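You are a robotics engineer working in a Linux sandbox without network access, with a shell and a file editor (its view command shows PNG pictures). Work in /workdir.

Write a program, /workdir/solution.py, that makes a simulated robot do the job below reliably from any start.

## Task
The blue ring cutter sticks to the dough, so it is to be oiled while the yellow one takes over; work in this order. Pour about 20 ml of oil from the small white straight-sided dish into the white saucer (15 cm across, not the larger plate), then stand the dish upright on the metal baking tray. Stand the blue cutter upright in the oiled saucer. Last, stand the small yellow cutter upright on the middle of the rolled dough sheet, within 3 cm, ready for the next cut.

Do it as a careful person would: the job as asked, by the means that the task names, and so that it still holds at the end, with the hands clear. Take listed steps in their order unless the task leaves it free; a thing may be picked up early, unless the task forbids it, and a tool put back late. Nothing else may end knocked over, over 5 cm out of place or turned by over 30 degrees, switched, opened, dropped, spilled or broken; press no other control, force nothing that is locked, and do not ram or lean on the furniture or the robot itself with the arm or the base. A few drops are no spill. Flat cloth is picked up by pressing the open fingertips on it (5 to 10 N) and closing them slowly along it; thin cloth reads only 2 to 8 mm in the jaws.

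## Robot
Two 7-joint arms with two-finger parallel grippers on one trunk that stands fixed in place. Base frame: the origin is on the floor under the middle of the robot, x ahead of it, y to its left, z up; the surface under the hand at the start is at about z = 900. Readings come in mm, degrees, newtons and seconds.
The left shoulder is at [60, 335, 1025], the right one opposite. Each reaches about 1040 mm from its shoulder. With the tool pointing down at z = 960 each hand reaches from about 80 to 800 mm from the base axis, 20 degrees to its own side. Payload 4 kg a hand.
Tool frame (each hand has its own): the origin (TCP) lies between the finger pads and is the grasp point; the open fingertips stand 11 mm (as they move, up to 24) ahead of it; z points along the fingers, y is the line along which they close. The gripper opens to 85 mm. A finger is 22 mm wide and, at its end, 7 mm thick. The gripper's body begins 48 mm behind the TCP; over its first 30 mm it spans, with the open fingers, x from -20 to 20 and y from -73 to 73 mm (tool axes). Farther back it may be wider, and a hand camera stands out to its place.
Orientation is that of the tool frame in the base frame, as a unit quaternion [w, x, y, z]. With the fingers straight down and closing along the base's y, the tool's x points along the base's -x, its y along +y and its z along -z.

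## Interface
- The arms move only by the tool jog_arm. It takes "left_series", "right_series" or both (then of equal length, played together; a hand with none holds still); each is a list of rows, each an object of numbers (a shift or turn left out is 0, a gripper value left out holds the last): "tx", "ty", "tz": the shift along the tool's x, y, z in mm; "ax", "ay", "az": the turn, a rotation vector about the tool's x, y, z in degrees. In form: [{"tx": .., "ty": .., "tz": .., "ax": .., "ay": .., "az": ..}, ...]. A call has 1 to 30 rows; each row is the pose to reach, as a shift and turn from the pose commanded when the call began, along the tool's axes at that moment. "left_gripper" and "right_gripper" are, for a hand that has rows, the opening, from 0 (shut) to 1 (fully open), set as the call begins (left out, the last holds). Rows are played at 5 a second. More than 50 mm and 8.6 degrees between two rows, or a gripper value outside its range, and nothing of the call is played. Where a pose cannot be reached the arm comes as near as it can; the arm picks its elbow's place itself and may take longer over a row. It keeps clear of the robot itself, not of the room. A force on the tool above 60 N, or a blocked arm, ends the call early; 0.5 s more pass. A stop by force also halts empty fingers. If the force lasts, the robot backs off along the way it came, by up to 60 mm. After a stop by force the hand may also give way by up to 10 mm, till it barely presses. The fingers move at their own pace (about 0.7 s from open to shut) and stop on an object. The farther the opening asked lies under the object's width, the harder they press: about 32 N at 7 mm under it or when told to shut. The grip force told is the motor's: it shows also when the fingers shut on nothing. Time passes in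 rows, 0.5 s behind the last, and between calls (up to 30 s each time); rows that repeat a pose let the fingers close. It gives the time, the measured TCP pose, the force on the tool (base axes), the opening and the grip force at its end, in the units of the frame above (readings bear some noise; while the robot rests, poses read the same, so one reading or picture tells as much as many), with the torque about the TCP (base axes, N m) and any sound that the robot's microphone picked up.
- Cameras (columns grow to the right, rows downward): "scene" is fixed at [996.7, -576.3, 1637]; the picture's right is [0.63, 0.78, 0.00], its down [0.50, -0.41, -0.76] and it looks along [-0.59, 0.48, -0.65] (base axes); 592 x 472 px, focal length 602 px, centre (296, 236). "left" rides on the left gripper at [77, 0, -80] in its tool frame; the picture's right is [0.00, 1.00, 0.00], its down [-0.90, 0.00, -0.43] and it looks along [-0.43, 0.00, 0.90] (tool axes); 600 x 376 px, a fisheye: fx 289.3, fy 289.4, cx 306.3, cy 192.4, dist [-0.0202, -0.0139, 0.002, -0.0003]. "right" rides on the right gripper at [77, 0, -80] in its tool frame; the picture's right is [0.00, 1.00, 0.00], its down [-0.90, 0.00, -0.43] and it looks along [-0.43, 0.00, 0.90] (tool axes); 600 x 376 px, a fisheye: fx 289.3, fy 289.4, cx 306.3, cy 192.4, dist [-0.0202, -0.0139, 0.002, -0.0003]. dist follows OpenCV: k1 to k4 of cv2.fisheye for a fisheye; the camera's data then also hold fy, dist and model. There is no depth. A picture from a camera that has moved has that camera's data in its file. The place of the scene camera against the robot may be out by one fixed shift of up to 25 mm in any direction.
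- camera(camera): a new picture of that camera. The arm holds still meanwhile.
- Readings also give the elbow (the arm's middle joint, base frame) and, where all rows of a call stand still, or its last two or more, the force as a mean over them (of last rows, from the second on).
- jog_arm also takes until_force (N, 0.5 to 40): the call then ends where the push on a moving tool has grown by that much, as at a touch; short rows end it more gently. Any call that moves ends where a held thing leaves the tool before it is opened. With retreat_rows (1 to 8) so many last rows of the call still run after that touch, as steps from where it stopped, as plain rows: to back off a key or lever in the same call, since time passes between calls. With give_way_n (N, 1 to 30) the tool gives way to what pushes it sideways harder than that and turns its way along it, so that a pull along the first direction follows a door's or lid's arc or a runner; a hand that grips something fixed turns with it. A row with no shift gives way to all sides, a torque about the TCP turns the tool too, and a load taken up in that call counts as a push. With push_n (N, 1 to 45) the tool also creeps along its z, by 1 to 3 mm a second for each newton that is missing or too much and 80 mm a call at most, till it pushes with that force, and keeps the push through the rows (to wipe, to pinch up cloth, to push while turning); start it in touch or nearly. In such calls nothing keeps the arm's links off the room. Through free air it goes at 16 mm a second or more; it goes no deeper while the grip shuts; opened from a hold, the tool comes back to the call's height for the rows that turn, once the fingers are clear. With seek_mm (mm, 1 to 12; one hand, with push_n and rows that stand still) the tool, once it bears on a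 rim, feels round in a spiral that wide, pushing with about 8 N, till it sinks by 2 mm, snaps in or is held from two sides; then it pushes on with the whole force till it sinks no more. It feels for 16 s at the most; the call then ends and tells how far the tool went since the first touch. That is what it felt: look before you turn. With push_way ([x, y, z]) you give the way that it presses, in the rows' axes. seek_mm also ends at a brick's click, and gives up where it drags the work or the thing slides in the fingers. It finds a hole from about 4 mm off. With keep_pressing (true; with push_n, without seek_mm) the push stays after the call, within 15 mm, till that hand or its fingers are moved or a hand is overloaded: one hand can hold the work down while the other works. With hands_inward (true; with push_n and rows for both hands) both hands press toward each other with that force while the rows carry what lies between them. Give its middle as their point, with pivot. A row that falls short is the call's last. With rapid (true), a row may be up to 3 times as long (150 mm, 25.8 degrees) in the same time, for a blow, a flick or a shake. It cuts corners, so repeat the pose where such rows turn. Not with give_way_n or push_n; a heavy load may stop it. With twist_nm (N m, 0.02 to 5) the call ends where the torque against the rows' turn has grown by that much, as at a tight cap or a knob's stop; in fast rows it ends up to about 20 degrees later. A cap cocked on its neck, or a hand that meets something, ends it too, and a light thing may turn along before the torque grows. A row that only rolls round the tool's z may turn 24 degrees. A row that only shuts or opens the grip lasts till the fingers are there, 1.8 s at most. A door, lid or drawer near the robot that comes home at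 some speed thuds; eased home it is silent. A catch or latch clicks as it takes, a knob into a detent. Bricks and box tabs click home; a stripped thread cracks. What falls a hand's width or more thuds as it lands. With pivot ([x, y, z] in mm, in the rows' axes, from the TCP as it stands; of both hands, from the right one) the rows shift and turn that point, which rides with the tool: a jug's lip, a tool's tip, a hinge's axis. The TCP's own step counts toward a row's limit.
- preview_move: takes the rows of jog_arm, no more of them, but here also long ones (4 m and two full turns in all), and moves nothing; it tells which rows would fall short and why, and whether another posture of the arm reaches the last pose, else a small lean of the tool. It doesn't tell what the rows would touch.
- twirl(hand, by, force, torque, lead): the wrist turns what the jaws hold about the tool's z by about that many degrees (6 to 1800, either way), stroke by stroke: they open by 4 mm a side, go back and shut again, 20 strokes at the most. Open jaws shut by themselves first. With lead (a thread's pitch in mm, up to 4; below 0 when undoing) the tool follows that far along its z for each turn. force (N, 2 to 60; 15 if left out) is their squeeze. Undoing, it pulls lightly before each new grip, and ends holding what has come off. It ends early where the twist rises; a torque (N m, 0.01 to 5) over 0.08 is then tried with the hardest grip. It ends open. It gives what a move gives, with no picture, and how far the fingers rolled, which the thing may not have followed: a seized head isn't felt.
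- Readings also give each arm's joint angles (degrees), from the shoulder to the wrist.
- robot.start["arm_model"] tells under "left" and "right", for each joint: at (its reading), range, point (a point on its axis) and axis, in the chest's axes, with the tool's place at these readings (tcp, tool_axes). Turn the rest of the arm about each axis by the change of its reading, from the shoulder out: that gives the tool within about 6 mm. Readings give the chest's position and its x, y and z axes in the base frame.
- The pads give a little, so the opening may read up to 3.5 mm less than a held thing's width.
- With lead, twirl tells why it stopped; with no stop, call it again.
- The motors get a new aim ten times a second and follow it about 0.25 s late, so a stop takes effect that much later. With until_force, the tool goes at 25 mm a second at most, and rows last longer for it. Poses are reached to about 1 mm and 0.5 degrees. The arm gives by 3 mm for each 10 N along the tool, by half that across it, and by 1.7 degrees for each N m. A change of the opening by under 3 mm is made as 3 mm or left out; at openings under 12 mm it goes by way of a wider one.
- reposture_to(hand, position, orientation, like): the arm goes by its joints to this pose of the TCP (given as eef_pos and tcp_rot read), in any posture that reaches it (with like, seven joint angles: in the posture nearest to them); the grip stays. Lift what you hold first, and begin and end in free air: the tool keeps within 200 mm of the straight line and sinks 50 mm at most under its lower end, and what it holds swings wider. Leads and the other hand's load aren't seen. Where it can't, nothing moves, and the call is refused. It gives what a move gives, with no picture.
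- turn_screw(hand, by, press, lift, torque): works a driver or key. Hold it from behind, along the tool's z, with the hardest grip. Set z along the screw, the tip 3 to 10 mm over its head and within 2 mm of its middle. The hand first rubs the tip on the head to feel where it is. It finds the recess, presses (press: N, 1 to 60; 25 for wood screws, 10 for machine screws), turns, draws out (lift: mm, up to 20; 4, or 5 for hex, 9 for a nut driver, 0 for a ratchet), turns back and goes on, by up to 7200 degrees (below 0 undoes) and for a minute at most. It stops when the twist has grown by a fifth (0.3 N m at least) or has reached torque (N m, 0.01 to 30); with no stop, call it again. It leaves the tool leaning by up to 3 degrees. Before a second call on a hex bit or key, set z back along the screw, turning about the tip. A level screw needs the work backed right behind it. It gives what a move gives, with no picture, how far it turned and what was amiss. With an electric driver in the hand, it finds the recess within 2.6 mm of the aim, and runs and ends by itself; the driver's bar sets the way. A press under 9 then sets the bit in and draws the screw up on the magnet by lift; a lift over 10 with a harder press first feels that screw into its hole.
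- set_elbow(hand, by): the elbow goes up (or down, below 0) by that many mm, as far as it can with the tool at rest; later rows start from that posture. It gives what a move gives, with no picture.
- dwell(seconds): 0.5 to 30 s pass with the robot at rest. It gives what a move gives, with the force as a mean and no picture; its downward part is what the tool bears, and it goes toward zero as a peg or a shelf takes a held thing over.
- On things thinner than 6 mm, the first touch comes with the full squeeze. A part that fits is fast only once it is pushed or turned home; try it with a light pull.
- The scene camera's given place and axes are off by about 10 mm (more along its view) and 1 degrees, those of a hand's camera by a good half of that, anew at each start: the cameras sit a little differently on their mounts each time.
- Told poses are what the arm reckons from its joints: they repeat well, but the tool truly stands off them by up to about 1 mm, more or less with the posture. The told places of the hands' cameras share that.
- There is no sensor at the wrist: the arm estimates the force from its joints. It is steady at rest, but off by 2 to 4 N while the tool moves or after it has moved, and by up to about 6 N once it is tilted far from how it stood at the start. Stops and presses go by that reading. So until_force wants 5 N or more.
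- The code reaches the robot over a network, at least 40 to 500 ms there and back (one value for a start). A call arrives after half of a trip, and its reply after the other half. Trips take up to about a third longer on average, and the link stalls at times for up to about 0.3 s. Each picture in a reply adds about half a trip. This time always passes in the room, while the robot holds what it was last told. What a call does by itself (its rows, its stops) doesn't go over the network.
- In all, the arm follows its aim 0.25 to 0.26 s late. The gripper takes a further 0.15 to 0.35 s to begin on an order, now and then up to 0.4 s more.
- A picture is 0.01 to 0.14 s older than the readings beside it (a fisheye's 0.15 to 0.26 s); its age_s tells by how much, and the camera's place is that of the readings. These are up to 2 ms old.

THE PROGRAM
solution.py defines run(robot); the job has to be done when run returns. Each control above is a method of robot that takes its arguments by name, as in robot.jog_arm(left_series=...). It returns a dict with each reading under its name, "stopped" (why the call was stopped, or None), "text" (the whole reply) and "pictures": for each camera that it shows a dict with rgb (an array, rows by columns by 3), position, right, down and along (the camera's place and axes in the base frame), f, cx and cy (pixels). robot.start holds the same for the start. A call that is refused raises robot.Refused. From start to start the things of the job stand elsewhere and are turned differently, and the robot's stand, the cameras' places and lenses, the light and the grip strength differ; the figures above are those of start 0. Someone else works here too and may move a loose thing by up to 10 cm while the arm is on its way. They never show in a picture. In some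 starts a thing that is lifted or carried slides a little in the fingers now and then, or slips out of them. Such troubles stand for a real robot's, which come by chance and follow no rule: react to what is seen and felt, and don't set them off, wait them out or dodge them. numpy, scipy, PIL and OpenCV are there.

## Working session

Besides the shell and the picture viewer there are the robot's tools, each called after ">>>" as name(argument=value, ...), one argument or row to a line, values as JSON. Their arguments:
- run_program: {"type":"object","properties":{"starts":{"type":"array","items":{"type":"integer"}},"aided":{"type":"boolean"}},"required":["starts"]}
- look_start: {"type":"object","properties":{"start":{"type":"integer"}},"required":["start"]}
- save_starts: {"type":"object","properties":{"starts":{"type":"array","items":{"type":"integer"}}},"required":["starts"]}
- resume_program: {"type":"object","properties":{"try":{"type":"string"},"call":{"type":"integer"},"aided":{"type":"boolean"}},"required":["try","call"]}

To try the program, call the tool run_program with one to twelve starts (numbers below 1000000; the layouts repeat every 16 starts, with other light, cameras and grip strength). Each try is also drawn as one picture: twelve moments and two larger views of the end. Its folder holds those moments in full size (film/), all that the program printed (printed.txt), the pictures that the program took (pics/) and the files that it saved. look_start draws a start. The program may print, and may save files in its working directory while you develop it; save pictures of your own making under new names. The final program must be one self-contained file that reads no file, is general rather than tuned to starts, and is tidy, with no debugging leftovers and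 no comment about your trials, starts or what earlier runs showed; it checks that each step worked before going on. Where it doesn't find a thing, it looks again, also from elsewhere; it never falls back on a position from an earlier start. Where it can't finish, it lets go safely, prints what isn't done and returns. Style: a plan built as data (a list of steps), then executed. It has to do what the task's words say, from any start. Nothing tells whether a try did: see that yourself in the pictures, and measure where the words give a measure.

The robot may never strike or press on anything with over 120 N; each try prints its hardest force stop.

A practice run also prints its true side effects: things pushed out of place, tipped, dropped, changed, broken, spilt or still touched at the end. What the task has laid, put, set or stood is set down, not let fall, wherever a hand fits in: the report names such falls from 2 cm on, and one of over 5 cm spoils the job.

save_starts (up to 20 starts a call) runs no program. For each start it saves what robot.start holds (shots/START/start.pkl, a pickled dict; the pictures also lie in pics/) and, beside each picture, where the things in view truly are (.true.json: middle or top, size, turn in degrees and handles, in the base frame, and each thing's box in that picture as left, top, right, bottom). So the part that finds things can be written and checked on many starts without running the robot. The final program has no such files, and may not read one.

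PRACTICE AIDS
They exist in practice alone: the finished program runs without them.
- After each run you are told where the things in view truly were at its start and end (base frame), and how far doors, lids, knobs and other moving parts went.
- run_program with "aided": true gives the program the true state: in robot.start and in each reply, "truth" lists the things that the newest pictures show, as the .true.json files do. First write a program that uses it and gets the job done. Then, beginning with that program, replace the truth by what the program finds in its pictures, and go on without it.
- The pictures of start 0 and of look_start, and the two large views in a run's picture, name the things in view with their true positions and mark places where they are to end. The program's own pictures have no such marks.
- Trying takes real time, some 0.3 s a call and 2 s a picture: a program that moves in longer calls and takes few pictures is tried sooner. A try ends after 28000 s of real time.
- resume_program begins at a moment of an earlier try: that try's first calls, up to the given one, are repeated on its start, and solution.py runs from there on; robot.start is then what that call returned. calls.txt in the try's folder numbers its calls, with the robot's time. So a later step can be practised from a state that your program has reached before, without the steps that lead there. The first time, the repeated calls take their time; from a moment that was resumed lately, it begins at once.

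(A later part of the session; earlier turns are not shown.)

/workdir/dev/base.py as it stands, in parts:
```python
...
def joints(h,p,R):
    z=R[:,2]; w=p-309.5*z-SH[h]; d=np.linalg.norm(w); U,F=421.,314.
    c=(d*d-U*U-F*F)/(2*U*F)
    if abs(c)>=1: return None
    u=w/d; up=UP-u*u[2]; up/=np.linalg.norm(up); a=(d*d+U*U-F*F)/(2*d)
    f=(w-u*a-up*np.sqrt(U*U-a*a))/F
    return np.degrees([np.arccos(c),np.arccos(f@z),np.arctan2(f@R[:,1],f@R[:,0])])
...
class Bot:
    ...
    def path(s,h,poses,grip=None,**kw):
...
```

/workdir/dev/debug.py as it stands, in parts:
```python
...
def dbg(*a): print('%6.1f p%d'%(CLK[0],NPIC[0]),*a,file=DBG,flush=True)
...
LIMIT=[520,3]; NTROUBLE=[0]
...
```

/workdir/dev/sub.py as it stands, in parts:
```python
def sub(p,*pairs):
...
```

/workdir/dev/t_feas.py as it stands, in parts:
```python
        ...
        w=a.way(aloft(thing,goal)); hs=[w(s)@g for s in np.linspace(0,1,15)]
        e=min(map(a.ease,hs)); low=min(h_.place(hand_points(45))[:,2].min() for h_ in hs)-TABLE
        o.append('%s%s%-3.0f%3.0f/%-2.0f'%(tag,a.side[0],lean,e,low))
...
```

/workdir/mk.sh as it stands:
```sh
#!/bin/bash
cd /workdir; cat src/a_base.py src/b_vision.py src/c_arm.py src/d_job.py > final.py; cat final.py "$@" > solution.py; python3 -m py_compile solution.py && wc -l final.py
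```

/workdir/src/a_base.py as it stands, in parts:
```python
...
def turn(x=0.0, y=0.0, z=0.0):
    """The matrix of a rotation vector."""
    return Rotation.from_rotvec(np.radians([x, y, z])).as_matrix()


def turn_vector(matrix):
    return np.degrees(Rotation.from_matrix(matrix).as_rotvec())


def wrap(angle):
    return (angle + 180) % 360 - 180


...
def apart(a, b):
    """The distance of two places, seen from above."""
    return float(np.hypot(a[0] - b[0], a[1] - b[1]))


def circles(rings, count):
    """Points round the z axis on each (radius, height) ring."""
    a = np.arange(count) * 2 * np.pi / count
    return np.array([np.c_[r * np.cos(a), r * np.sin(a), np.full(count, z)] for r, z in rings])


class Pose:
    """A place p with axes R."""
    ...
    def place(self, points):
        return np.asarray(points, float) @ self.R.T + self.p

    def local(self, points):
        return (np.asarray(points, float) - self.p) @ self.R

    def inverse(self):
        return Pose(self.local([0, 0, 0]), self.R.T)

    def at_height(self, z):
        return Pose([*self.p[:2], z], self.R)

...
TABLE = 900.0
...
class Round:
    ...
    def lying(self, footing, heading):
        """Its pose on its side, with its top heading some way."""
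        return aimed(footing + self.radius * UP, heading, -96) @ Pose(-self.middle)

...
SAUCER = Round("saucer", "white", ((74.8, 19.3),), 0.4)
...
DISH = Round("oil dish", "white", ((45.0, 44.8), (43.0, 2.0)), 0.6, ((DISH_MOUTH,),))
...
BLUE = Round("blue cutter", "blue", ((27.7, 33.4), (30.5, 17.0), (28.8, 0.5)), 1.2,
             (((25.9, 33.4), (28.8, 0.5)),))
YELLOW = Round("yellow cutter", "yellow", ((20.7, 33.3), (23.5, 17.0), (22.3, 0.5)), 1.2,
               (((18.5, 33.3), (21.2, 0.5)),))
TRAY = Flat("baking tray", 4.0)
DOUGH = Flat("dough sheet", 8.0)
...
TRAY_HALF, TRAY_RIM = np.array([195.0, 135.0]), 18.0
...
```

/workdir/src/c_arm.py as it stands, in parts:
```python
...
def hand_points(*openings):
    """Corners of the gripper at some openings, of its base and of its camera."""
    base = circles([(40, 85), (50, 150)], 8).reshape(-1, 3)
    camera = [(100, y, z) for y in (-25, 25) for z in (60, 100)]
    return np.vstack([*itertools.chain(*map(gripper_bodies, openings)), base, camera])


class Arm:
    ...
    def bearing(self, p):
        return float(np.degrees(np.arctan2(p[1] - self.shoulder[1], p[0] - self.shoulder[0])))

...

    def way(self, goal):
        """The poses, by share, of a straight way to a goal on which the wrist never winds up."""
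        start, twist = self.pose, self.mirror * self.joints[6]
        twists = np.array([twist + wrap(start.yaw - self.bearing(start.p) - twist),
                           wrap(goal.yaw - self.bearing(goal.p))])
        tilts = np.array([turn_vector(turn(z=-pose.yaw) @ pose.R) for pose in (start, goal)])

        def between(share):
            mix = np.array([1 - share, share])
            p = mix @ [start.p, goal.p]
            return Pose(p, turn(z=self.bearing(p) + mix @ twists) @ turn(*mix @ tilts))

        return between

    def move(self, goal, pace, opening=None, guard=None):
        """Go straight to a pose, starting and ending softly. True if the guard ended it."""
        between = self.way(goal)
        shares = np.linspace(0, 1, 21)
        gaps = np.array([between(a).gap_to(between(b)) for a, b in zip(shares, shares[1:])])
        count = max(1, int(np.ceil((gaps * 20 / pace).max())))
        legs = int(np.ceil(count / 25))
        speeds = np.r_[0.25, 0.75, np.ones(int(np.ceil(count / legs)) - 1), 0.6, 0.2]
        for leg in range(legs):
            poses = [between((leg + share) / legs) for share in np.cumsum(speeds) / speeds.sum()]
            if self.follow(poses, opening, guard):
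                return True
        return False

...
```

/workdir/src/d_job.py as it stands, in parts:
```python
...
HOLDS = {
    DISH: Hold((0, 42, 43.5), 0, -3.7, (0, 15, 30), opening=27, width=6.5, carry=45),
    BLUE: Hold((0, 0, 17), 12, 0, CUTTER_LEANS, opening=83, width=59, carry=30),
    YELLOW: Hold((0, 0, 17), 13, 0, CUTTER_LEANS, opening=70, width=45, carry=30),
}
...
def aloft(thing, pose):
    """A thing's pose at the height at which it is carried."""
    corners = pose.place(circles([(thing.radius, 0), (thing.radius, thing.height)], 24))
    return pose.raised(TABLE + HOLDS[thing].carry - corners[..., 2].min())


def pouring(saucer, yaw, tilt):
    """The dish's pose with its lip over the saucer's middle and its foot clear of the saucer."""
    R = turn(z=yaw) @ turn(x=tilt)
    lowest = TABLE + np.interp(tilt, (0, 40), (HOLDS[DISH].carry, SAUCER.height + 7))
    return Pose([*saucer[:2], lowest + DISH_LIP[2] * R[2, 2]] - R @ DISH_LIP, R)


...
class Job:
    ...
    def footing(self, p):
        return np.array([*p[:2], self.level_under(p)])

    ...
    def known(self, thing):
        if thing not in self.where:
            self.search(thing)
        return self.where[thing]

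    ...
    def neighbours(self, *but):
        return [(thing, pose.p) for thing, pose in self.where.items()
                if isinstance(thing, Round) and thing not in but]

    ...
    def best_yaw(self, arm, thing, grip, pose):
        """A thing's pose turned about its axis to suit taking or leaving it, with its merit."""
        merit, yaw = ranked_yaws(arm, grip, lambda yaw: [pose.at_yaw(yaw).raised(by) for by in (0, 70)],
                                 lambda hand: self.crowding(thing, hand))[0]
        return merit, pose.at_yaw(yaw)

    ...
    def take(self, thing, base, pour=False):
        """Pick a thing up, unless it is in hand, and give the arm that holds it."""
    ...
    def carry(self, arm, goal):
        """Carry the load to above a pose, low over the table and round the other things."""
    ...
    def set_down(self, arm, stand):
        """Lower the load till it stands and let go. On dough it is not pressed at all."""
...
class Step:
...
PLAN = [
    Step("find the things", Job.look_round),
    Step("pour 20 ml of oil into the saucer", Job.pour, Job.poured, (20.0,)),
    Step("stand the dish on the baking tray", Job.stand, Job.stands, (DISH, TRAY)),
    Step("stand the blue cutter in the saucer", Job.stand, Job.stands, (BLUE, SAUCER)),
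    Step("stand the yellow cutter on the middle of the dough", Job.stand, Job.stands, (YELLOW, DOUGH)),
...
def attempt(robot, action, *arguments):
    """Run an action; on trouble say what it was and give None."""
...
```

```bash
cd /workdir; cat > /tmp/e.py <<'EOF'
import sys; sys.path.insert(0,'dev')
from sub import sub
sub('src/d_job.py',
(('    corners = pose.place(circles([(thing.radius, 0)','\n\ndef pouring'),'''    dip = thing.radius * np.sin(np.radians(pose.tilt))
    return pose.at_height(TABLE + HOLDS[thing].carry + 1.4 * dip)
'''))
sub('src/c_arm.py',
(('    def way(self','    def move(self'),'''    def way(self, goal):
        """The poses, by share, of a straight way to a goal on which the wrist never winds up.

        An upright load stays so. Otherwise it is the hand that leans evenly on the way.
        """
        grip = self.grip if self.pose.tilt > 20 else Pose()
        start, end = self.pose @ grip, goal @ grip
        wound = self.mirror * self.joints[6]
        twists = np.array([wound + wrap(start.yaw - self.bearing(start.p) - wound),
                           wrap(end.yaw - self.bearing(end.p))])
        leans = np.array([turn_vector(turn(z=-self.bearing(pose.p)) @ pose.R @ turn(z=-twist))
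                          for pose, twist in zip((start, end), twists)])

        def between(share):
            mix = np.array([1 - share, share])
            p = mix @ [start.p, end.p]
            R = turn(z=self.bearing(p)) @ turn(*mix @ leans) @ turn(z=mix @ twists)
            return Pose(p, R) @ grip.inverse()

        return between

'''))
sub('dev/t_feas.py',("low=min(h_.place(hand_points(45))[:,2].min() for h_ in hs)-TABLE","low=min(min(h_.place(hand_points(45))[:,2].min(),(h_@g.inverse()).place(circles(thing.outline,24))[...,2].min()) for h_ in hs)-TABLE"))
EOF
python3 /tmp/e.py && ./mk.sh dev/debug.py; python3 dev/t_feas.py
```

```text
1401 final.py
(330, -150)  r70  29/22  r70  30/22  r70  30/22  r60  18/22  r60  10/22  l70  -1/22  l70  -3/23  l70  -6/24  l70   8/22  r70  15/22  r-32 24/22  r60  17/22
(330, -450)  r70  28/23  r60  18/22  r60  11/22  l-32  8/24  l-32  0/23 Lr100 20/36 Lr100  4/38  r70  11/22  r-32 23/22  r60  14/22  r60  21/22  r70  28/22
(450, -250)  r70  23/22  r70  26/22  r70  30/22  r60  12/22  r-32 23/22  l-32  9/24  l70   2/23  l70   0/23  r70  12/22  r-32 31/22  r60  13/22  r70  30/22
(516, -274)  r70  16/22  r70  18/22  r70  27/22  r60  10/22  r-32 31/22  r70  11/22  l60  13/24  l70   0/24  r60   1/23  r-32 28/22  r70  27/22  r70  26/22
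(600, -200) Lr100 33/38 Lr100 33/38  l-32 22/23  r60  12/22  r-32 33/22  r-32 22/23  l-32 27/23  l-32 25/23  r-32 26/22  r-32 29/22  r70  24/22  r70  22/22
(600, -500) Lr100 33/38  r70  27/24  r60  11/23  r-32 34/22  r-32 19/23  r-32 -8/23  r-32  4/24  r-32 26/22  r-32 27/22  r70  24/22  r70  19/22 Lr100 33/38
(700, -150) Lr100 28/38 Lr100 27/38 Lr100 30/38  l-32 27/23  r-32 24/22  r-32 30/22  r-32 -2/23  r-32 -4/23  r-32 27/22  r-32 28/22  r60  10/23 Lr100 33/38
(330, -150)  r70   8/22  r70  17/22  r70  13/22  r60  21/22  r60  14/22  l70  10/22  l70   9/23  l70   7/23  l70   8/22  r70  -3/22  r-32 23/22  r60  20/22
(330, -450)  r70  19/22  r60  22/22  r60  15/22  r-32  7/23 hl-32 -2/24 Lr100 20/36 Lr100  4/38  r70  -5/22  r-32 23/22  r60  18/22  r60  23/22  r70  15/22
(450, -250)  r70  13/22  r70  11/22  r70   8/22  r60  17/22  r-32 22/23  l70  16/22  l70  17/23  l70  16/23  r70  -4/22  r-32 29/22  r60  18/22  r70   8/22
(516, -274)  r70  12/22  r70  11/22  r70   6/22  r60  16/22  r-32 30/23  r70  -3/22  l60  20/24  l70  17/23  r60   5/23  r-32 28/23  r70   6/22  r70   8/22
(600, -200) Lr100 33/38 Lr100 33/38  r70   3/23  r60  18/22  r-32 31/23  r-32 18/23  l60  24/23  l60  22/24  r-32 22/23  r-32 29/23  r60  19/22  r70   5/23
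(600, -500) Lr100 33/38  r70  23/24  r60  17/23  r-32 31/23  r-32 16/23  r-32 -8/24  r-32  4/23  r-32 21/23  r-32 27/22  r70   4/23  r70   5/22 Lr100 33/38
(700, -150) Lr100 28/38 Lr100 27/38 Lr100 30/38  r70   2/23  r-32 24/23  r-32 25/23  r-32 -1/24  r-32  1/24  r-32 23/23  r-32 28/23  r60  17/23 Lr100 33/38
(800, -150) Lr130 27/36 Lr130 30/35 Lr100 29/37 Lr100 33/37  r-32 26/23  r-32 28/23  r-32 18/23  r-32  3/24  r-32 31/23  r60  14/23 Lr100 33/37 Lr100 23/37
```

```bash
cd /workdir; cat > dev/exp_lay.py <<'EOF'


# ---- experiment: lay the cutters on their sides, prop the dish on a rim, then let the job cope
import zlib
LIMIT[:]=[900,5]
def forced(job,thing,base,leans):
    old=HOLDS[thing]; HOLDS[thing]=replace(old,leans=leans)
    try: return job.take(thing,base)
    finally: HOLDS[thing]=old
def x_lay(job,thing,base):
    start,end=job.known(thing).p,job.known(base).p
    while True:
        spot=job.footing(start+RNG.uniform(0,1)*(end-start)+RNG.normal(0,25,3))
        if all(apart(spot,p)>o.radius+thing.radius+12 for o,p in job.neighbours(thing)): break
    heading=RNG.choice([np.degrees(np.arctan2(*(end-start)[1::-1]))+RNG.normal(0,25),RNG.uniform(0,360)])
    goal=thing.lying(spot,heading); dbg('EXP lay',thing.name,np.round(spot),'heading %.0f'%wrap(heading))
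    arm=forced(job,thing,base,(60,))
    m,pose=job.best_yaw(arm,thing,arm.grip,goal)
    if m<0:
        f=job.footing(job.homes[thing])
        _,pose=max((job.best_yaw(arm,thing,arm.grip,thing.lying(f,arm.bearing(f)+t)) for t in (-100,-80,80,100)),key=lambda o:o[0])
        job.carry(arm,pose); job.set_down(arm,pose)
        _,l=max((job.best_yaw(arm,thing,HOLDS[thing].grip(l),goal)[0]-0.05*abs(l),l) for l in (100,130,-90))
        arm=forced(job,thing,base,(l,))
        m,pose=job.best_yaw(arm,thing,arm.grip,goal)
        if m<-3: pose=thing.lying(spot,arm.bearing(spot)); dbg('EXP heading changed to bearing')
    job.carry(arm,pose); job.set_down(arm,pose)
    job.where[thing]=Pose(job.footing(spot+RNG.normal(0,15,3))); dbg('EXP laid')
def x_prop(job):
    arm=job.take(DISH,TRAY); tray=job.known(TRAY)
    rims=[tray.place([x,s*(TRAY_HALF[1]+RNG.choice([-22,18])),0]) for x in range(-150,151,30) for s in (-1,1)]+[tray.place([s*(TRAY_HALF[0]+RNG.choice([-22,18])),y,0]) for y in range(-90,91,30) for s in (-1,1)]
    rims=[p for p in rims if apart(p,job.known(SAUCER).p)>140]
    p=min(rims,key=lambda p:apart(p,arm.pose.p)); dbg('EXP prop dish',np.round(p),np.round(tray.local(p)))
    _,pose=job.best_yaw(arm,DISH,arm.grip,Pose([*p[:2],TABLE+18]))
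    job.carry(arm,pose); job.set_down(arm,pose); job.where[DISH]=Pose(job.footing(p)); dbg('EXP propped')
_run2=run
def run(robot):
    global RNG
    RNG=np.random.default_rng(zlib.crc32(np.asarray(robot.start['pictures']['scene']['rgb']).tobytes()))
    def once(f):
        def g(job,*a):
            if attempt(job.robot,f,job,*a) is None: attempt(job.robot,job.recover)
        return g
    PLAN[:]=[PLAN[0],Step('x',once(x_prop)),PLAN[2],Step('x',once(x_lay),None,(BLUE,SAUCER)),PLAN[3],Step('x',once(x_lay),None,(YELLOW,DOUGH)),PLAN[4],PLAN[5]]
    _run2(robot)
EOF
cat > dev/exp_yellow.py <<'EOF'

PLAN[:]=[PLAN[0],PLAN[4]]; LIMIT[:]=[600,4]
EOF
./mk.sh dev/debug.py dev/exp_yellow.py
```

```text
1401 final.py
```

>>> resume_program(
  try="016_start21",
  call=112,
  aided=true,
)

```text
start 21: the program ran to its end; ended at 386 s after 41 calls; force stops 0; side effects: none; picture: runs/017_start21/film.png
truly, at the start (base frame, mm): oil dish middle [420.0, 0.0, 923.0], turned -90.0 degrees; saucer middle [421.0, -134.0, 910.0], turned 90.0 degrees; baking tray middle [405.0, 270.0, 909.0], turned -90.0 degrees; round dough cutter middle [652.0, -132.0, 925.0], turned -83.0 degrees; small dough cutter middle [457.0, -393.0, 917.0], turned -97.0 degrees; dough sheet middle [739.0, -166.0, 904.0]; dough scrap middle [602.0, -245.0, 904.0]
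truly, at the end (base frame, mm): oil dish middle [397.0, 228.0, 927.0], turned -47.0 degrees; saucer middle [421.0, -134.0, 910.0], turned 90.0 degrees; baking tray middle [405.0, 270.0, 909.0], turned -90.0 degrees; round dough cutter middle [421.0, -133.0, 923.0], turned -72.0 degrees; small dough cutter middle [740.0, -168.0, 925.0], turned 174.0 degrees; dough sheet middle [739.0, -166.0, 904.0]; large dough cutter middle [610.0, -750.0, 917.0], turned -40.0 degrees; top left chest drawer middle [498.0, 525.0, 780.0], slid to 0.0 (shut 0.0, open 475.0)
truly, parts that move: top left chest drawer slides from 0 (shut) to 475 (open) mm: 0 at the start, 0 to 0 on the way, 0 at the end; left table cupboard door turns from 0 (shut) to 108 (open) degrees: 0 at the start, 0 to 0 on the way, 0 at the end; right table cupboard door turns from 0 (shut) to 108 (open) degrees: 0 at the start, 0 to 0 on the way, 0 at the end
the yellow cutter stands 1 mm from the dough sheet's middle, tilted by 0 degrees
```

```bash
cd /workdir; cut -c1-200 runs/017_start21/debug.txt; ./mk.sh dev/debug.py dev/exp_lay.py
```

```text
 285.1 p1 choose oil dish right lean -0 yaw-b 40
 293.2 p2 find saucer hand [ 414. -133.  906.] sup 1.00 seen 1.00 err [-7.5  1.1  5.9] tilt 0.0/0
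 312.6 p6 calib sup 1.00 [ 5.89 -0.39  5.73 -0.32  0.44 -1.01] err [ 0.4 -1.6 -0. ] tilt 0.0/0
 326.5 p8 find dough sheet hand [ 741. -168.  900.] sup 0.97 seen 1.00 err [ 2.2 -1.9]
 326.5 p9 choose yellow cutter right lean 10 yaw-b 0
 331.8 p10 find yellow cutter hand [ 503. -284.  928.] sup 0.97 seen 1.00 err [ 2.1 -2.3  3.1] tilt 96.0/98
 336.6 p11 find yellow cutter hand [ 501. -284.  929.] sup 0.94 seen 1.00 err [-0.  -2.5  4.4] tilt 96.0/98
 336.6 p11 choose yellow cutter right lean 70 yaw-b 10
 351.5 p11 fingers 0 -> 46.4 z 938.3 q [30. 45. 26. 70.  0. 90. 19.]
 351.5 p12 inhand yellow cutter sup 1.00 seen 0.71 d [ 4.2 -1.7  1.2] [-1.3  1.5] err [ 0.6 -1.1 -0.1] tilt 97.8/98
 355.3 p13 inhand yellow cutter sup 1.00 seen 0.71 d [ 0.6 -0.1 -0.2] [-0.1 -0.2] err [ 0.7 -1.4 -0.6] tilt 95.7/96
 361.8 p13 carried to [ 741. -168.  908.] yaw-b 30 ease 25 q [-46.  80. -80. 102. -45. -12. 123.]
 361.8 p14 inhand yellow cutter sup 0.98 seen 0.72 d [0.6 0.2 0.2] [-0.1 -1. ] err [ 1.2 -0.4 -0.1] tilt 1.2/1
 364.6 p15 inhand yellow cutter sup 1.00 seen 0.72 d [1.3 0.3 0.7] [ 0.8 -3.1] err [0.9 0.1 0.1] tilt 3.0/2
 367.8 p16 inhand yellow cutter sup 1.00 seen 0.72 d [-0.2  0.  -0.3] [0.3 0.1] err [ 0.9 -0.3 -0.5] tilt 0.5/1
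 371.0 p17 inhand yellow cutter sup 0.99 seen 0.73 d [-0.5  0.1 -0.4] [-0.1  0.2] err [ 1.5  0.1 -0.1] tilt 0.5/2
 374.4 p17 fingers 70 -> 70.0 z 930.3 q [-45.  78. -77. 102. -46. -12. 122.]
 380.8 p18 find dough sheet hand [ 740. -170.  900.] sup 0.96 seen 1.00 err [ 0.5 -3.7]
 380.8 p18 find yellow cutter hand [ 740. -169.  906.] sup 1.00 seen 1.00 err [ 0.2 -1.4 -2.4] tilt 0.1/0
 380.8 p18 PRINT the yellow cutter stands 1 mm from the dough sheet's middle, tilted by 0 degrees
 385.9 p18 real 529 s
1401 final.py
```

View /workdir/runs/017_start21/film.png

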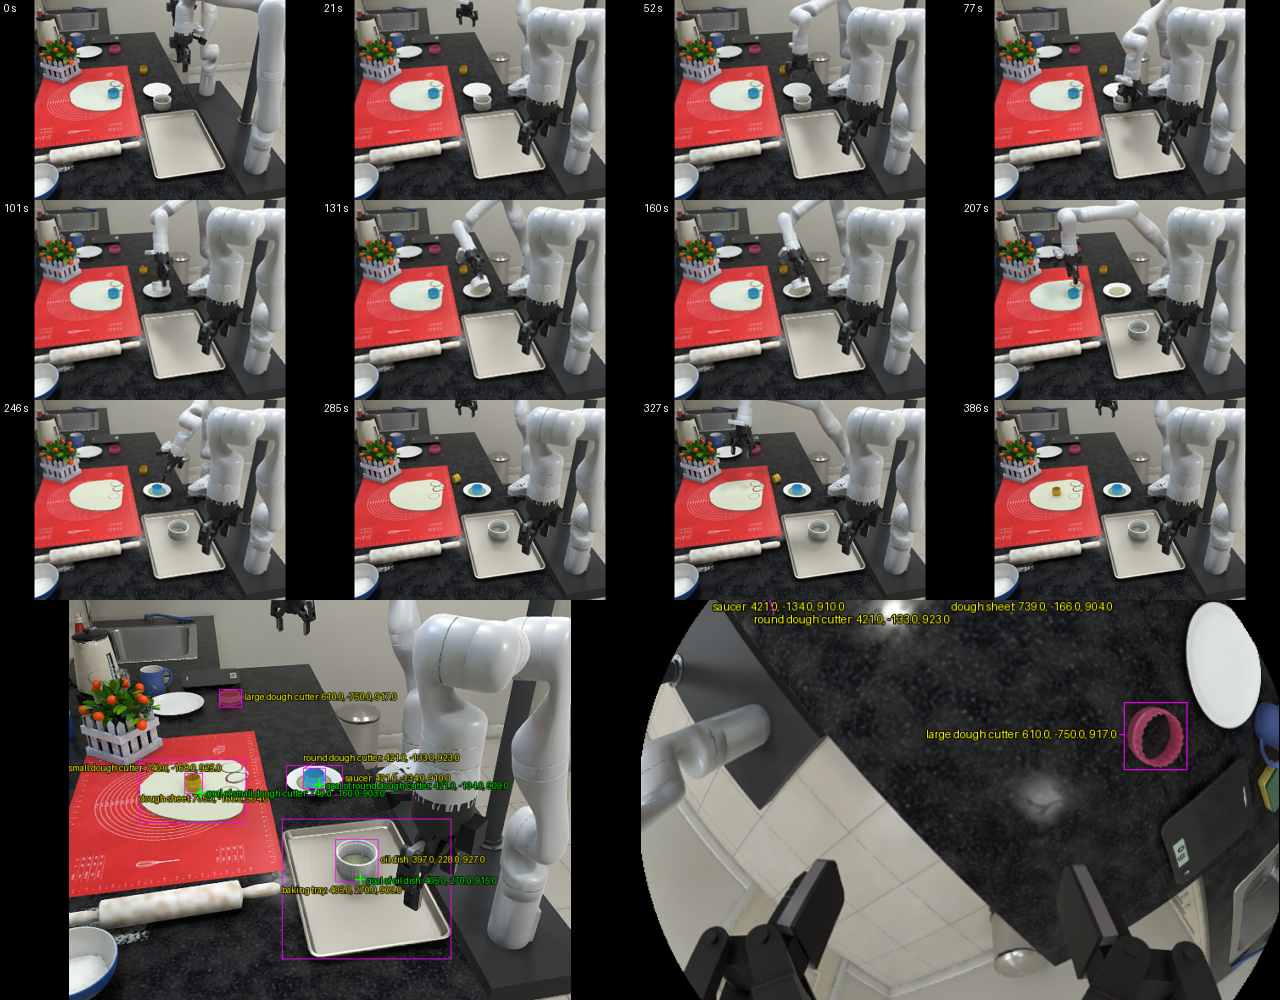

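>>> run_program(
  starts=[36,37,38,39,40,41,42,43],
  aided=true,
)

```text
start 36: the program ran to its end; ended at 196 s after 87 calls; force stops 0; side effects: oil dish is still touched; picture: runs/018_start36/film.png
truly, at the start (base frame, mm): oil dish middle [473.0, 51.0, 923.0], turned -97.0 degrees; saucer middle [365.0, -129.0, 910.0], turned -13.0 degrees; baking tray middle [376.0, 351.0, 909.0], turned 97.0 degrees; round dough cutter middle [652.0, -82.0, 925.0], turned -83.0 degrees; small dough cutter middle [473.0, -395.0, 917.0], turned 26.0 degrees; dough sheet middle [739.0, -116.0, 904.0]; dough scrap middle [602.0, -195.0, 904.0]; dough round middle [624.0, -154.0, 906.0]; dough round middle [634.0, -214.0, 905.0]; rolling pin middle [780.0, 340.0, 928.0], turned 2.0 degrees
truly, at the end (base frame, mm): oil dish middle [441.0, 129.0, 933.0], turned -85.0 degrees; saucer middle [365.0, -129.0, 910.0], turned -13.0 degrees; baking tray middle [376.0, 351.0, 909.0], turned 97.0 degrees; round dough cutter middle [652.0, -82.0, 925.0], turned -83.0 degrees; small dough cutter middle [473.0, -395.0, 917.0], turned 26.0 degrees; dough sheet middle [739.0, -116.0, 904.0]; large dough cutter middle [610.0, -700.0, 917.0], turned -40.0 degrees; rolling pin middle [780.0, 340.0, 928.0], turned 2.0 degrees; dough round middle [624.0, -154.0, 906.0]; dough scrap middle [602.0, -195.0, 904.0]; dough round middle [634.0, -214.0, 905.0]; silicone baking mat middle [800.0, -100.0, 900.0], its own corners [[549.0, 250.0, 900.0], [549.0, -450.0, 900.0], [1052.0, -450.0, 900.0], [1052.0, 250.0, 900.0]], 99% lying open
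the fingers met something on their way to the oil dish
the oil dish is not between the fingers
the fingers did not close on the oil dish
the left arm fell short of a pose
the oil dish is not between the fingers
the fingers met something on their way to the oil dish
ABORTED (practice limit)

start 37: the program ran to its end; ended at 228 s after 90 calls; force stops 0; side effects: none; picture: runs/018_start37/film.png
truly, at the start (base frame, mm): oil dish middle [420.0, 0.0, 923.0], turned -90.0 degrees; saucer middle [421.0, -134.0, 910.0], turned 90.0 degrees; baking tray middle [405.0, 270.0, 909.0], turned -90.0 degrees; round dough cutter middle [652.0, -132.0, 925.0], turned -83.0 degrees; small dough cutter middle [457.0, -393.0, 917.0], turned -97.0 degrees; dough sheet middle [739.0, -166.0, 904.0]; dough scrap middle [602.0, -245.0, 904.0]; dough round middle [624.0, -204.0, 906.0]; dough round middle [634.0, -264.0, 905.0]
truly, at the end (base frame, mm): oil dish middle [437.0, 50.0, 934.0], turned -94.0 degrees; saucer middle [421.0, -134.0, 910.0], turned 90.0 degrees; baking tray middle [405.0, 270.0, 909.0], turned -90.0 degrees; round dough cutter middle [652.0, -132.0, 925.0], turned -83.0 degrees; small dough cutter middle [457.0, -393.0, 917.0], turned -97.0 degrees; dough sheet middle [739.0, -166.0, 904.0]; large dough cutter middle [610.0, -750.0, 917.0], turned -40.0 degrees
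truly, parts that move: top left chest drawer slides from 0 (shut) to 475 (open) mm: 0 at the start, 0 to 0 on the way, 0 at the end; left table cupboard door turns from 0 (shut) to 108 (open) degrees: 0 at the start, 0 to 0 on the way, 0 at the end
the fingers met something on their way to the oil dish
the fingers met something on their way to the oil dish
the oil dish is not between the fingers
the fingers met something on their way to the oil dish
the fingers met something on their way to the oil dish
not done: stand the dish on the baking tray
not done: x
not done: stand the blue cutter in the saucer
not done: x
not done: stand the yellow cutter on the middle of the dough
not done: see that all stands in its place

start 38: the program ran to its end; ended at 237 s after 103 calls; force stops 0; side effects: none; picture: runs/018_start38/film.png
truly, at the start (base frame, mm): oil dish middle [518.0, 61.0, 923.0], turned -83.0 degrees; saucer middle [481.0, -93.0, 910.0], turned -89.0 degrees; baking tray middle [455.0, 320.0, 909.0], turned -90.0 degrees; round dough cutter middle [702.0, -82.0, 925.0], turned -83.0 degrees; small dough cutter middle [331.0, -379.0, 917.0], turned 13.0 degrees; dough sheet middle [789.0, -116.0, 904.0]; dough scrap middle [652.0, -195.0, 904.0]; dough round middle [684.0, -214.0, 905.0]; dough round middle [674.0, -154.0, 906.0]
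truly, at the end (base frame, mm): oil dish middle [477.0, 113.0, 938.0], turned -72.0 degrees; saucer middle [481.0, -93.0, 910.0], turned -89.0 degrees; baking tray middle [455.0, 320.0, 909.0], turned -90.0 degrees; round dough cutter middle [702.0, -82.0, 925.0], turned -83.0 degrees; small dough cutter middle [331.0, -379.0, 917.0], turned 13.0 degrees; dough sheet middle [789.0, -116.0, 904.0]; large dough cutter middle [660.0, -700.0, 917.0], turned -40.0 degrees
truly, parts that move: top left chest drawer slides from 0 (shut) to 475 (open) mm: 0 at the start, 0 to 0 on the way, 0 at the end
the oil dish is nowhere to be seen
the oil dish is nowhere to be seen
the oil dish is nowhere to be seen
the oil dish is nowhere to be seen
the oil dish is nowhere to be seen
not done: stand the dish on the baking tray
not done: x
not done: stand the blue cutter in the saucer
not done: x
not done: stand the yellow cutter on the middle of the dough
not done: see that all stands in its place

start 39: the program ran to its end; ended at 469 s after 192 calls; force stops 0; side effects: none; picture: runs/018_start39/film.png
truly, at the start (base frame, mm): oil dish middle [459.0, 12.0, 923.0], turned 89.0 degrees; saucer middle [457.0, -142.0, 910.0], turned 91.0 degrees; baking tray middle [405.0, 270.0, 909.0], turned -90.0 degrees; round dough cutter middle [652.0, -132.0, 925.0], turned -83.0 degrees; small dough cutter middle [473.0, -291.0, 917.0], turned -109.0 degrees; dough sheet middle [739.0, -166.0, 904.0]; dough scrap middle [602.0, -245.0, 904.0]; dough round middle [624.0, -204.0, 906.0]; dough round middle [634.0, -264.0, 905.0]
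truly, at the end (base frame, mm): oil dish middle [406.0, 267.0, 927.0], turned 106.0 degrees; saucer middle [457.0, -142.0, 910.0], turned 91.0 degrees; baking tray middle [405.0, 270.0, 909.0], turned -90.0 degrees; round dough cutter middle [457.0, -144.0, 923.0], turned -150.0 degrees; small dough cutter middle [738.0, -168.0, 925.0], turned 163.0 degrees; dough sheet middle [741.0, -165.0, 904.0]; large dough cutter middle [610.0, -750.0, 917.0], turned -40.0 degrees
truly, parts that move: top left chest drawer slides from 0 (shut) to 475 (open) mm: 0 at the start, 0 to 0 on the way, 0 at the end
the oil dish is not between the fingers
the left arm fell short of a pose
the left arm fell short of a pose
the oil dish stands 8 mm from the baking tray's middle, tilted by 2 degrees
the blue cutter stands 2 mm from the saucer's middle, tilted by 3 degrees
the yellow cutter stands 2 mm from the dough sheet's middle, tilted by 2 degrees

start 40: the program ran to its end; ended at 206 s after 93 calls; force stops 0; side effects: none; picture: runs/018_start40/film.png
truly, at the start (base frame, mm): oil dish middle [480.0, -23.0, 923.0], turned 65.0 degrees; saucer middle [431.0, -249.0, 910.0], turned 134.0 degrees; baking tray middle [411.0, 271.0, 909.0], turned 89.0 degrees; round dough cutter middle [702.0, -182.0, 925.0], turned -83.0 degrees; small dough cutter middle [497.0, -608.0, 917.0], turned -56.0 degrees; dough sheet middle [789.0, -216.0, 904.0]; dough scrap middle [652.0, -295.0, 904.0]; dough round middle [684.0, -314.0, 905.0]; dough round middle [674.0, -254.0, 906.0]
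truly, at the end (base frame, mm): oil dish middle [476.0, 50.0, 934.0], turned 65.0 degrees; saucer middle [431.0, -249.0, 910.0], turned 134.0 degrees; baking tray middle [411.0, 271.0, 909.0], turned 89.0 degrees; round dough cutter middle [702.0, -182.0, 925.0], turned -83.0 degrees; small dough cutter middle [497.0, -608.0, 917.0], turned -56.0 degrees; dough sheet middle [789.0, -216.0, 904.0]; large dough cutter middle [660.0, -800.0, 917.0], turned -40.0 degrees
truly, parts that move: left table cupboard door turns from 0 (shut) to 108 (open) degrees: 0 at the start, 0 to 0 on the way, 0 at the end
the fingers met something on their way to the oil dish
the fingers met something on their way to the oil dish
the fingers met something on their way to the oil dish
the fingers met something on their way to the oil dish
the oil dish is not between the fingers
not done: stand the dish on the baking tray
not done: x
not done: stand the blue cutter in the saucer
not done: x
not done: stand the yellow cutter on the middle of the dough
not done: see that all stands in its place

start 41: the program ran to its end; ended at 327 s after 136 calls; force stops 0; side effects: none; picture: runs/018_start41/film.png
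truly, at the start (base frame, mm): oil dish middle [582.0, 86.0, 923.0], turned -9.0 degrees; saucer middle [443.0, -124.0, 910.0], turned -85.0 degrees; baking tray middle [505.0, 370.0, 909.0], turned -90.0 degrees; round dough cutter middle [752.0, -32.0, 925.0], turned -83.0 degrees; small dough cutter middle [602.0, -417.0, 917.0], turned -87.0 degrees; dough sheet middle [839.0, -66.0, 904.0]; dough scrap middle [702.0, -145.0, 904.0]
truly, at the end (base frame, mm): oil dish middle [537.0, 150.0, 934.0], turned 0.0 degrees; saucer middle [443.0, -124.0, 910.0], turned -85.0 degrees; baking tray middle [505.0, 370.0, 909.0], turned -90.0 degrees; round dough cutter middle [752.0, -32.0, 925.0], turned -83.0 degrees; small dough cutter middle [602.0, -417.0, 917.0], turned -87.0 degrees; dough sheet middle [839.0, -66.0, 904.0]; large dough cutter middle [710.0, -650.0, 917.0], turned -40.0 degrees
the oil dish cannot be seen clearly
the fingers met something on their way to the oil dish
the oil dish cannot be seen clearly
the oil dish is not between the fingers
the oil dish is not between the fingers
not done: stand the dish on the baking tray
not done: x
not done: stand the blue cutter in the saucer
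not done: x
not done: stand the yellow cutter on the middle of the dough
not done: see that all stands in its place

start 42: the program ran to its end; ended at 218 s after 92 calls; force stops 0; side effects: none; picture: runs/018_start42/film.png
truly, at the start (base frame, mm): oil dish middle [337.0, 34.0, 923.0], turned -5.0 degrees; saucer middle [330.0, -272.0, 910.0], turned 176.0 degrees; baking tray middle [405.0, 320.0, 909.0], turned -90.0 degrees; round dough cutter middle [652.0, -82.0, 925.0], turned -83.0 degrees; small dough cutter middle [465.0, -286.0, 917.0], turned 134.0 degrees; dough sheet middle [739.0, -116.0, 904.0]; dough scrap middle [602.0, -195.0, 904.0]; dough round middle [624.0, -154.0, 906.0]; dough round middle [634.0, -214.0, 905.0]
truly, at the end (base frame, mm): oil dish middle [338.0, 147.0, 938.0], turned 10.0 degrees; saucer middle [330.0, -272.0, 910.0], turned 176.0 degrees; baking tray middle [405.0, 320.0, 909.0], turned -90.0 degrees; round dough cutter middle [652.0, -82.0, 925.0], turned -83.0 degrees; small dough cutter middle [465.0, -286.0, 917.0], turned 134.0 degrees; dough sheet middle [739.0, -116.0, 904.0]; large dough cutter middle [610.0, -700.0, 917.0], turned -40.0 degrees
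truly, parts that move: top left chest drawer slides from 0 (shut) to 475 (open) mm: 0 at the start, 0 to 0 on the way, 0 at the end
the oil dish is not between the fingers
the oil dish is not between the fingers
the oil dish is not between the fingers
the oil dish is not between the fingers
the oil dish is not between the fingers
not done: stand the dish on the baking tray
not done: x
not done: stand the blue cutter in the saucer
not done: x
not done: stand the yellow cutter on the middle of the dough
not done: see that all stands in its place

start 43: the program ran to its end; ended at 470 s after 163 calls; force stops 0; side effects: cutter small is still touched; picture: runs/018_start43/film.png
truly, at the start (base frame, mm): oil dish middle [550.0, 27.0, 923.0], turned -95.0 degrees; saucer middle [500.0, -110.0, 910.0], turned -90.0 degrees; baking tray middle [505.0, 320.0, 909.0], turned -90.0 degrees; round dough cutter middle [752.0, -82.0, 925.0], turned -83.0 degrees; small dough cutter middle [442.0, -233.0, 917.0], turned 150.0 degrees; dough sheet middle [839.0, -116.0, 904.0]; dough scrap middle [702.0, -195.0, 904.0]; dough round middle [724.0, -154.0, 906.0]; dough round middle [734.0, -214.0, 905.0]
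truly, at the end (base frame, mm): oil dish middle [498.0, 320.0, 927.0], turned -47.0 degrees; saucer middle [500.0, -110.0, 910.0], turned -90.0 degrees; baking tray middle [505.0, 320.0, 909.0], turned -90.0 degrees; round dough cutter middle [501.0, -112.0, 923.0], turned -148.0 degrees; small dough cutter middle [443.0, -236.0, 945.0], turned -143.0 degrees; dough sheet middle [839.0, -116.0, 904.0]; dough scrap middle [702.0, -195.0, 904.0]; dough round middle [734.0, -214.0, 905.0]; dough round middle [723.0, -154.0, 906.0]
the fingers met something on their way to the oil dish
the oil dish is not between the fingers
the oil dish is not between the fingers
the oil dish stands 4 mm from the baking tray's middle, tilted by 1 degrees
the blue cutter stands 2 mm from the saucer's middle, tilted by 1 degrees
the right arm fell short of a pose
the right arm fell short of a pose
the right arm fell short of a pose
ABORTED (practice limit)
```

```bash
cd /workdir; for s in 36 37 38; do echo == $s; sed -n '/EXP prop/,$p' runs/018_start$s/debug.txt | cut -c1-170 | head -32; done
```

```text
== 36
  91.6 p17 EXP prop dish [437. 136. 900.] [-213.  -30.    0.]
  95.0 p17 carried to [437. 136. 918.] yaw-b 0 ease 39 q [ -0.  21. -28.  94.   7.  67.  -1.]
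  97.4 p18 inhand oil dish sup 0.96 seen 0.57 d [0.4 0.2 0.1] [0.1 0.1] err [2.  1.7 0.5] tilt 0.2/1
 100.5 p19 inhand oil dish sup 0.97 seen 0.57 d [ 0.2 -0.3 -0.5] [-0.  -0.1] err [1.9 1.  0.4] tilt 0.1/0
 104.0 p19    stop: stopped in row 11 (left hand): the force on the tool changed by as much as was asked; the commanded pose now l [[0.0, 1.2, -1.6]]
 104.0 p20 inhand oil dish sup 0.97 seen 0.57 d [-0.1  0.3  0.4] [-0.1  0.1] err [2.4 1.3 0.5] tilt 0.2/0
 107.2 p20 fingers 27 -> 27.4 z 961.8 q [ -0.  23. -27.  97.   8.  62.  -1.]
 109.7 p20 EXP propped
 109.7 p21 find oil dish scene NONE
 109.7 p21 choose oil dish left lean -0 yaw-b 0
 113.2 p22 find oil dish hand [436. 141. 898.] sup 0.64 seen 0.86 err [ -2.6   4.7 -13.7] tilt 2.3/17
 117.9 p22    stop: stopped in row 6 (left hand): the force on the tool changed by as much as was asked; the commanded pose now li [[0.4, -0.3, 0.9]]
 117.9 p22 PRINT the fingers met something on their way to the oil dish
 119.9 p23 find oil dish scene NONE
 119.9 p23 choose oil dish left lean -0 yaw-b 0
 123.6 p24 find oil dish hand [437. 133. 902.] sup 0.67 seen 0.84 err [-2.4 -2.1 -8.7] tilt 8.2/16
 127.2 p25 find oil dish hand [444. 132. 900.] sup 0.76 seen 1.00 err [  4.5  -0.9 -10.7] tilt 1.7/16
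 127.2 p25 choose oil dish left lean -0 yaw-b 0
 137.6 p26 find oil dish hand [439. 136. 907.] sup 0.66 seen 0.68 err [-0.   2.2 -3.7] tilt 4.4/16
 137.6 p26 PRINT the oil dish is not between the fingers
 140.8 p27 find oil dish scene NONE
 140.8 p27 choose oil dish left lean -0 yaw-b 0
 144.3 p28 find oil dish hand [437. 133. 902.] sup 0.71 seen 0.84 err [-1.9 -1.3 -8.2] tilt 8.9/16
 148.0 p29 find oil dish hand [440. 130. 900.] sup 0.79 seen 1.00 err [ 0.  -2.3 -9.9] tilt 2.8/16
 148.0 p29 choose oil dish left lean -0 yaw-b 0
 158.1 p30 find oil dish hand [439. 135. 906.] sup 0.60 seen 0.72 err [ 0.3  2.3 -4. ] tilt 5.6/16
 161.4 p30 fingers 0 -> 13.7 z 948.4 q [  5.  24. -21.  96.   5.  61.   2.]
 164.4 p30 fingers 27 -> 27.4 z 948.5 q [  5.  24. -21.  96.   5.  61.   2.]
 164.4 p30 PRINT the fingers did not close on the oil dish
 167.0 p30 PRINT the left arm fell short of a pose
 167.0 p31 find oil dish scene NONE
 167.0 p31 choose oil dish left lean -0 yaw-b 0
== 37
  70.6 p12 EXP prop dish [440.  47. 900.] [-213.  -30.    0.]
  74.7 p12 carried to [440.  47. 918.] yaw-b 0 ease 42 q [ 39.  35. -23.  71.  17.  77. -18.]
  77.1 p13 inhand oil dish sup 0.83 seen 0.59 d [-0.3 -0.2  0.5] [-0.1  0.1] err [ 1.1 -1.  -0.2] tilt 0.1/1
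  81.5 p14 inhand oil dish sup 0.89 seen 0.60 d [ 0.1 -0.1 -0.5] [0.2 0.1] err [ 1.7 -1.2 -0.6] tilt 0.4/0
  86.0 p14    stop: stopped in row 11 (right hand): the force on the tool changed by as much as was asked; the commanded pose now  [[-1.0, 0.0, -0.3]]
  86.0 p15 inhand oil dish sup 0.92 seen 0.59 d [-0.2  0.1 -0. ] [-0.2 -0. ] err [ 0.9 -0.8 -0.6] tilt 0.2/0
  90.4 p15 fingers 27 -> 26.8 z 962.5 q [ 39.  36. -22.  74.  17.  73. -18.]
  92.8 p15 EXP propped
  92.8 p16 find oil dish scene NONE
  92.8 p16 choose oil dish right lean -0 yaw-b 0
  96.5 p17 find oil dish hand [435.  55. 912.] sup 0.98 seen 0.85 err [ 1.  -0.9  0.1] tilt 17.7/17
 108.9 p18 find saucer hand [ 427. -131.  908.] sup 1.00 seen 1.00 err [5.8 3.1 8. ] tilt 0.0/0
 128.4 p22 calib sup 1.00 [2.5  3.09 8.13 0.21 0.61 0.43] err [-0.2  2.2 -0. ] tilt 0.0/0
 132.0 p23 find oil dish hand [430.  50. 900.] sup 0.82 seen 1.00 err [ -3.6  -1.4 -11.1] tilt 5.9/17
 132.0 p23 choose oil dish left lean -0 yaw-b 0
 143.6 p23    stop: stopped in row 15 (left hand): the force on the tool changed by as much as was asked; the commanded pose now l [[-1.1, 2.1, 0.5]]
 143.6 p23 PRINT the fingers met something on their way to the oil dish
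 146.2 p24 find oil dish scene NONE
 146.2 p24 choose oil dish left lean -0 yaw-b 0
 150.0 p25 find oil dish hand [429.  50. 901.] sup 0.65 seen 0.84 err [ -4.2  -0.6 -10.7] tilt 7.6/17
 153.3 p26 find oil dish hand [432.  48. 899.] sup 0.77 seen 1.00 err [ -2.3  -2.  -12.2] tilt 3.9/17
 153.3 p26 choose oil dish left lean -0 yaw-b 0
 163.1 p26    stop: stopped in row 14 (left hand): the force on the tool changed by as much as was asked; the commanded pose now l [[-0.7, 1.0, 1.9]]
 163.1 p26 PRINT the fingers met something on their way to the oil dish
 165.7 p27 find oil dish scene NONE
 165.7 p27 choose oil dish left lean -0 yaw-b 0
 169.5 p28 find oil dish hand [429.  51. 902.] sup 0.68 seen 0.83 err [-4.1 -0.8 -9.8] tilt 8.8/17
 172.8 p29 find oil dish hand [438.  48. 899.] sup 0.77 seen 1.00 err [  3.8  -1.3 -12.5] tilt 4.2/17
 172.8 p29 choose oil dish left lean -0 yaw-b 0
 182.7 p30 find oil dish hand [435.  57. 913.] sup 0.87 seen 0.59 err [-0.4  2.6  0.8] tilt 16.5/17
 182.7 p30 PRINT the oil dish is not between the fingers
 186.4 p31 find oil dish scene NONE
== 38
  72.4 p12 EXP prop dish [479. 111. 900.] [-213.  -30.    0.]
  74.9 p12 carried to [479. 111. 918.] yaw-b 0 ease 45 q [ 37.  26.  25.  86. -14.  72.  18.]
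  77.0 p13 inhand oil dish sup 0.91 seen 0.57 d [-0.   0.1  0. ] [ 0.2 -0. ] err [ 2.3  0.4 -0.2] tilt 0.2/0
  80.6 p14 inhand oil dish sup 0.89 seen 0.57 d [ 0.2 -0.3  0.3] [0.1 0.1] err [1.8 0.4 0.9] tilt 0.3/1
  84.4 p14    stop: stopped in row 10 (left hand): the force on the tool changed by as much as was asked; the commanded pose now l [[0.5, 1.2, -0.5]]
  84.4 p15 inhand oil dish sup 0.90 seen 0.57 d [-0.2  0.2 -0.2] [-0.2 -0. ] err [2.2 0.1 0.2] tilt 0.3/1
  87.9 p15 fingers 27 -> 27.2 z 962.1 q [ 36.  27.  24.  89. -15.  67.  18.]
  90.1 p15 EXP propped
  90.1 p16 find baking tray scene NONE
  90.1 p16 find oil dish scene NONE
  90.1 p16 choose oil dish left lean -0 yaw-b 0
  93.1 p17 find oil dish hand NONE
  98.4 p18 find oil dish scene NONE
 103.5 p19 find oil dish hand NONE
 112.8 p20 find oil dish hand NONE
 116.7 p21 find oil dish hand NONE
 121.5 p22 find oil dish hand NONE
 128.1 p23 find oil dish hand NONE
 128.1 p23 PRINT the oil dish is nowhere to be seen
 128.1 p24 find oil dish scene NONE
 133.7 p25 find oil dish scene NONE
 138.7 p26 find oil dish hand NONE
 142.6 p27 find oil dish hand NONE
 147.3 p28 find oil dish hand NONE
 154.0 p29 find oil dish hand NONE
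 154.0 p29 PRINT the oil dish is nowhere to be seen
 154.0 p30 find oil dish scene NONE
 159.6 p31 find oil dish scene NONE
 164.8 p32 find oil dish hand NONE
 168.8 p33 find oil dish hand NONE
 173.5 p34 find oil dish hand NONE
 180.2 p35 find oil dish hand NONE
```

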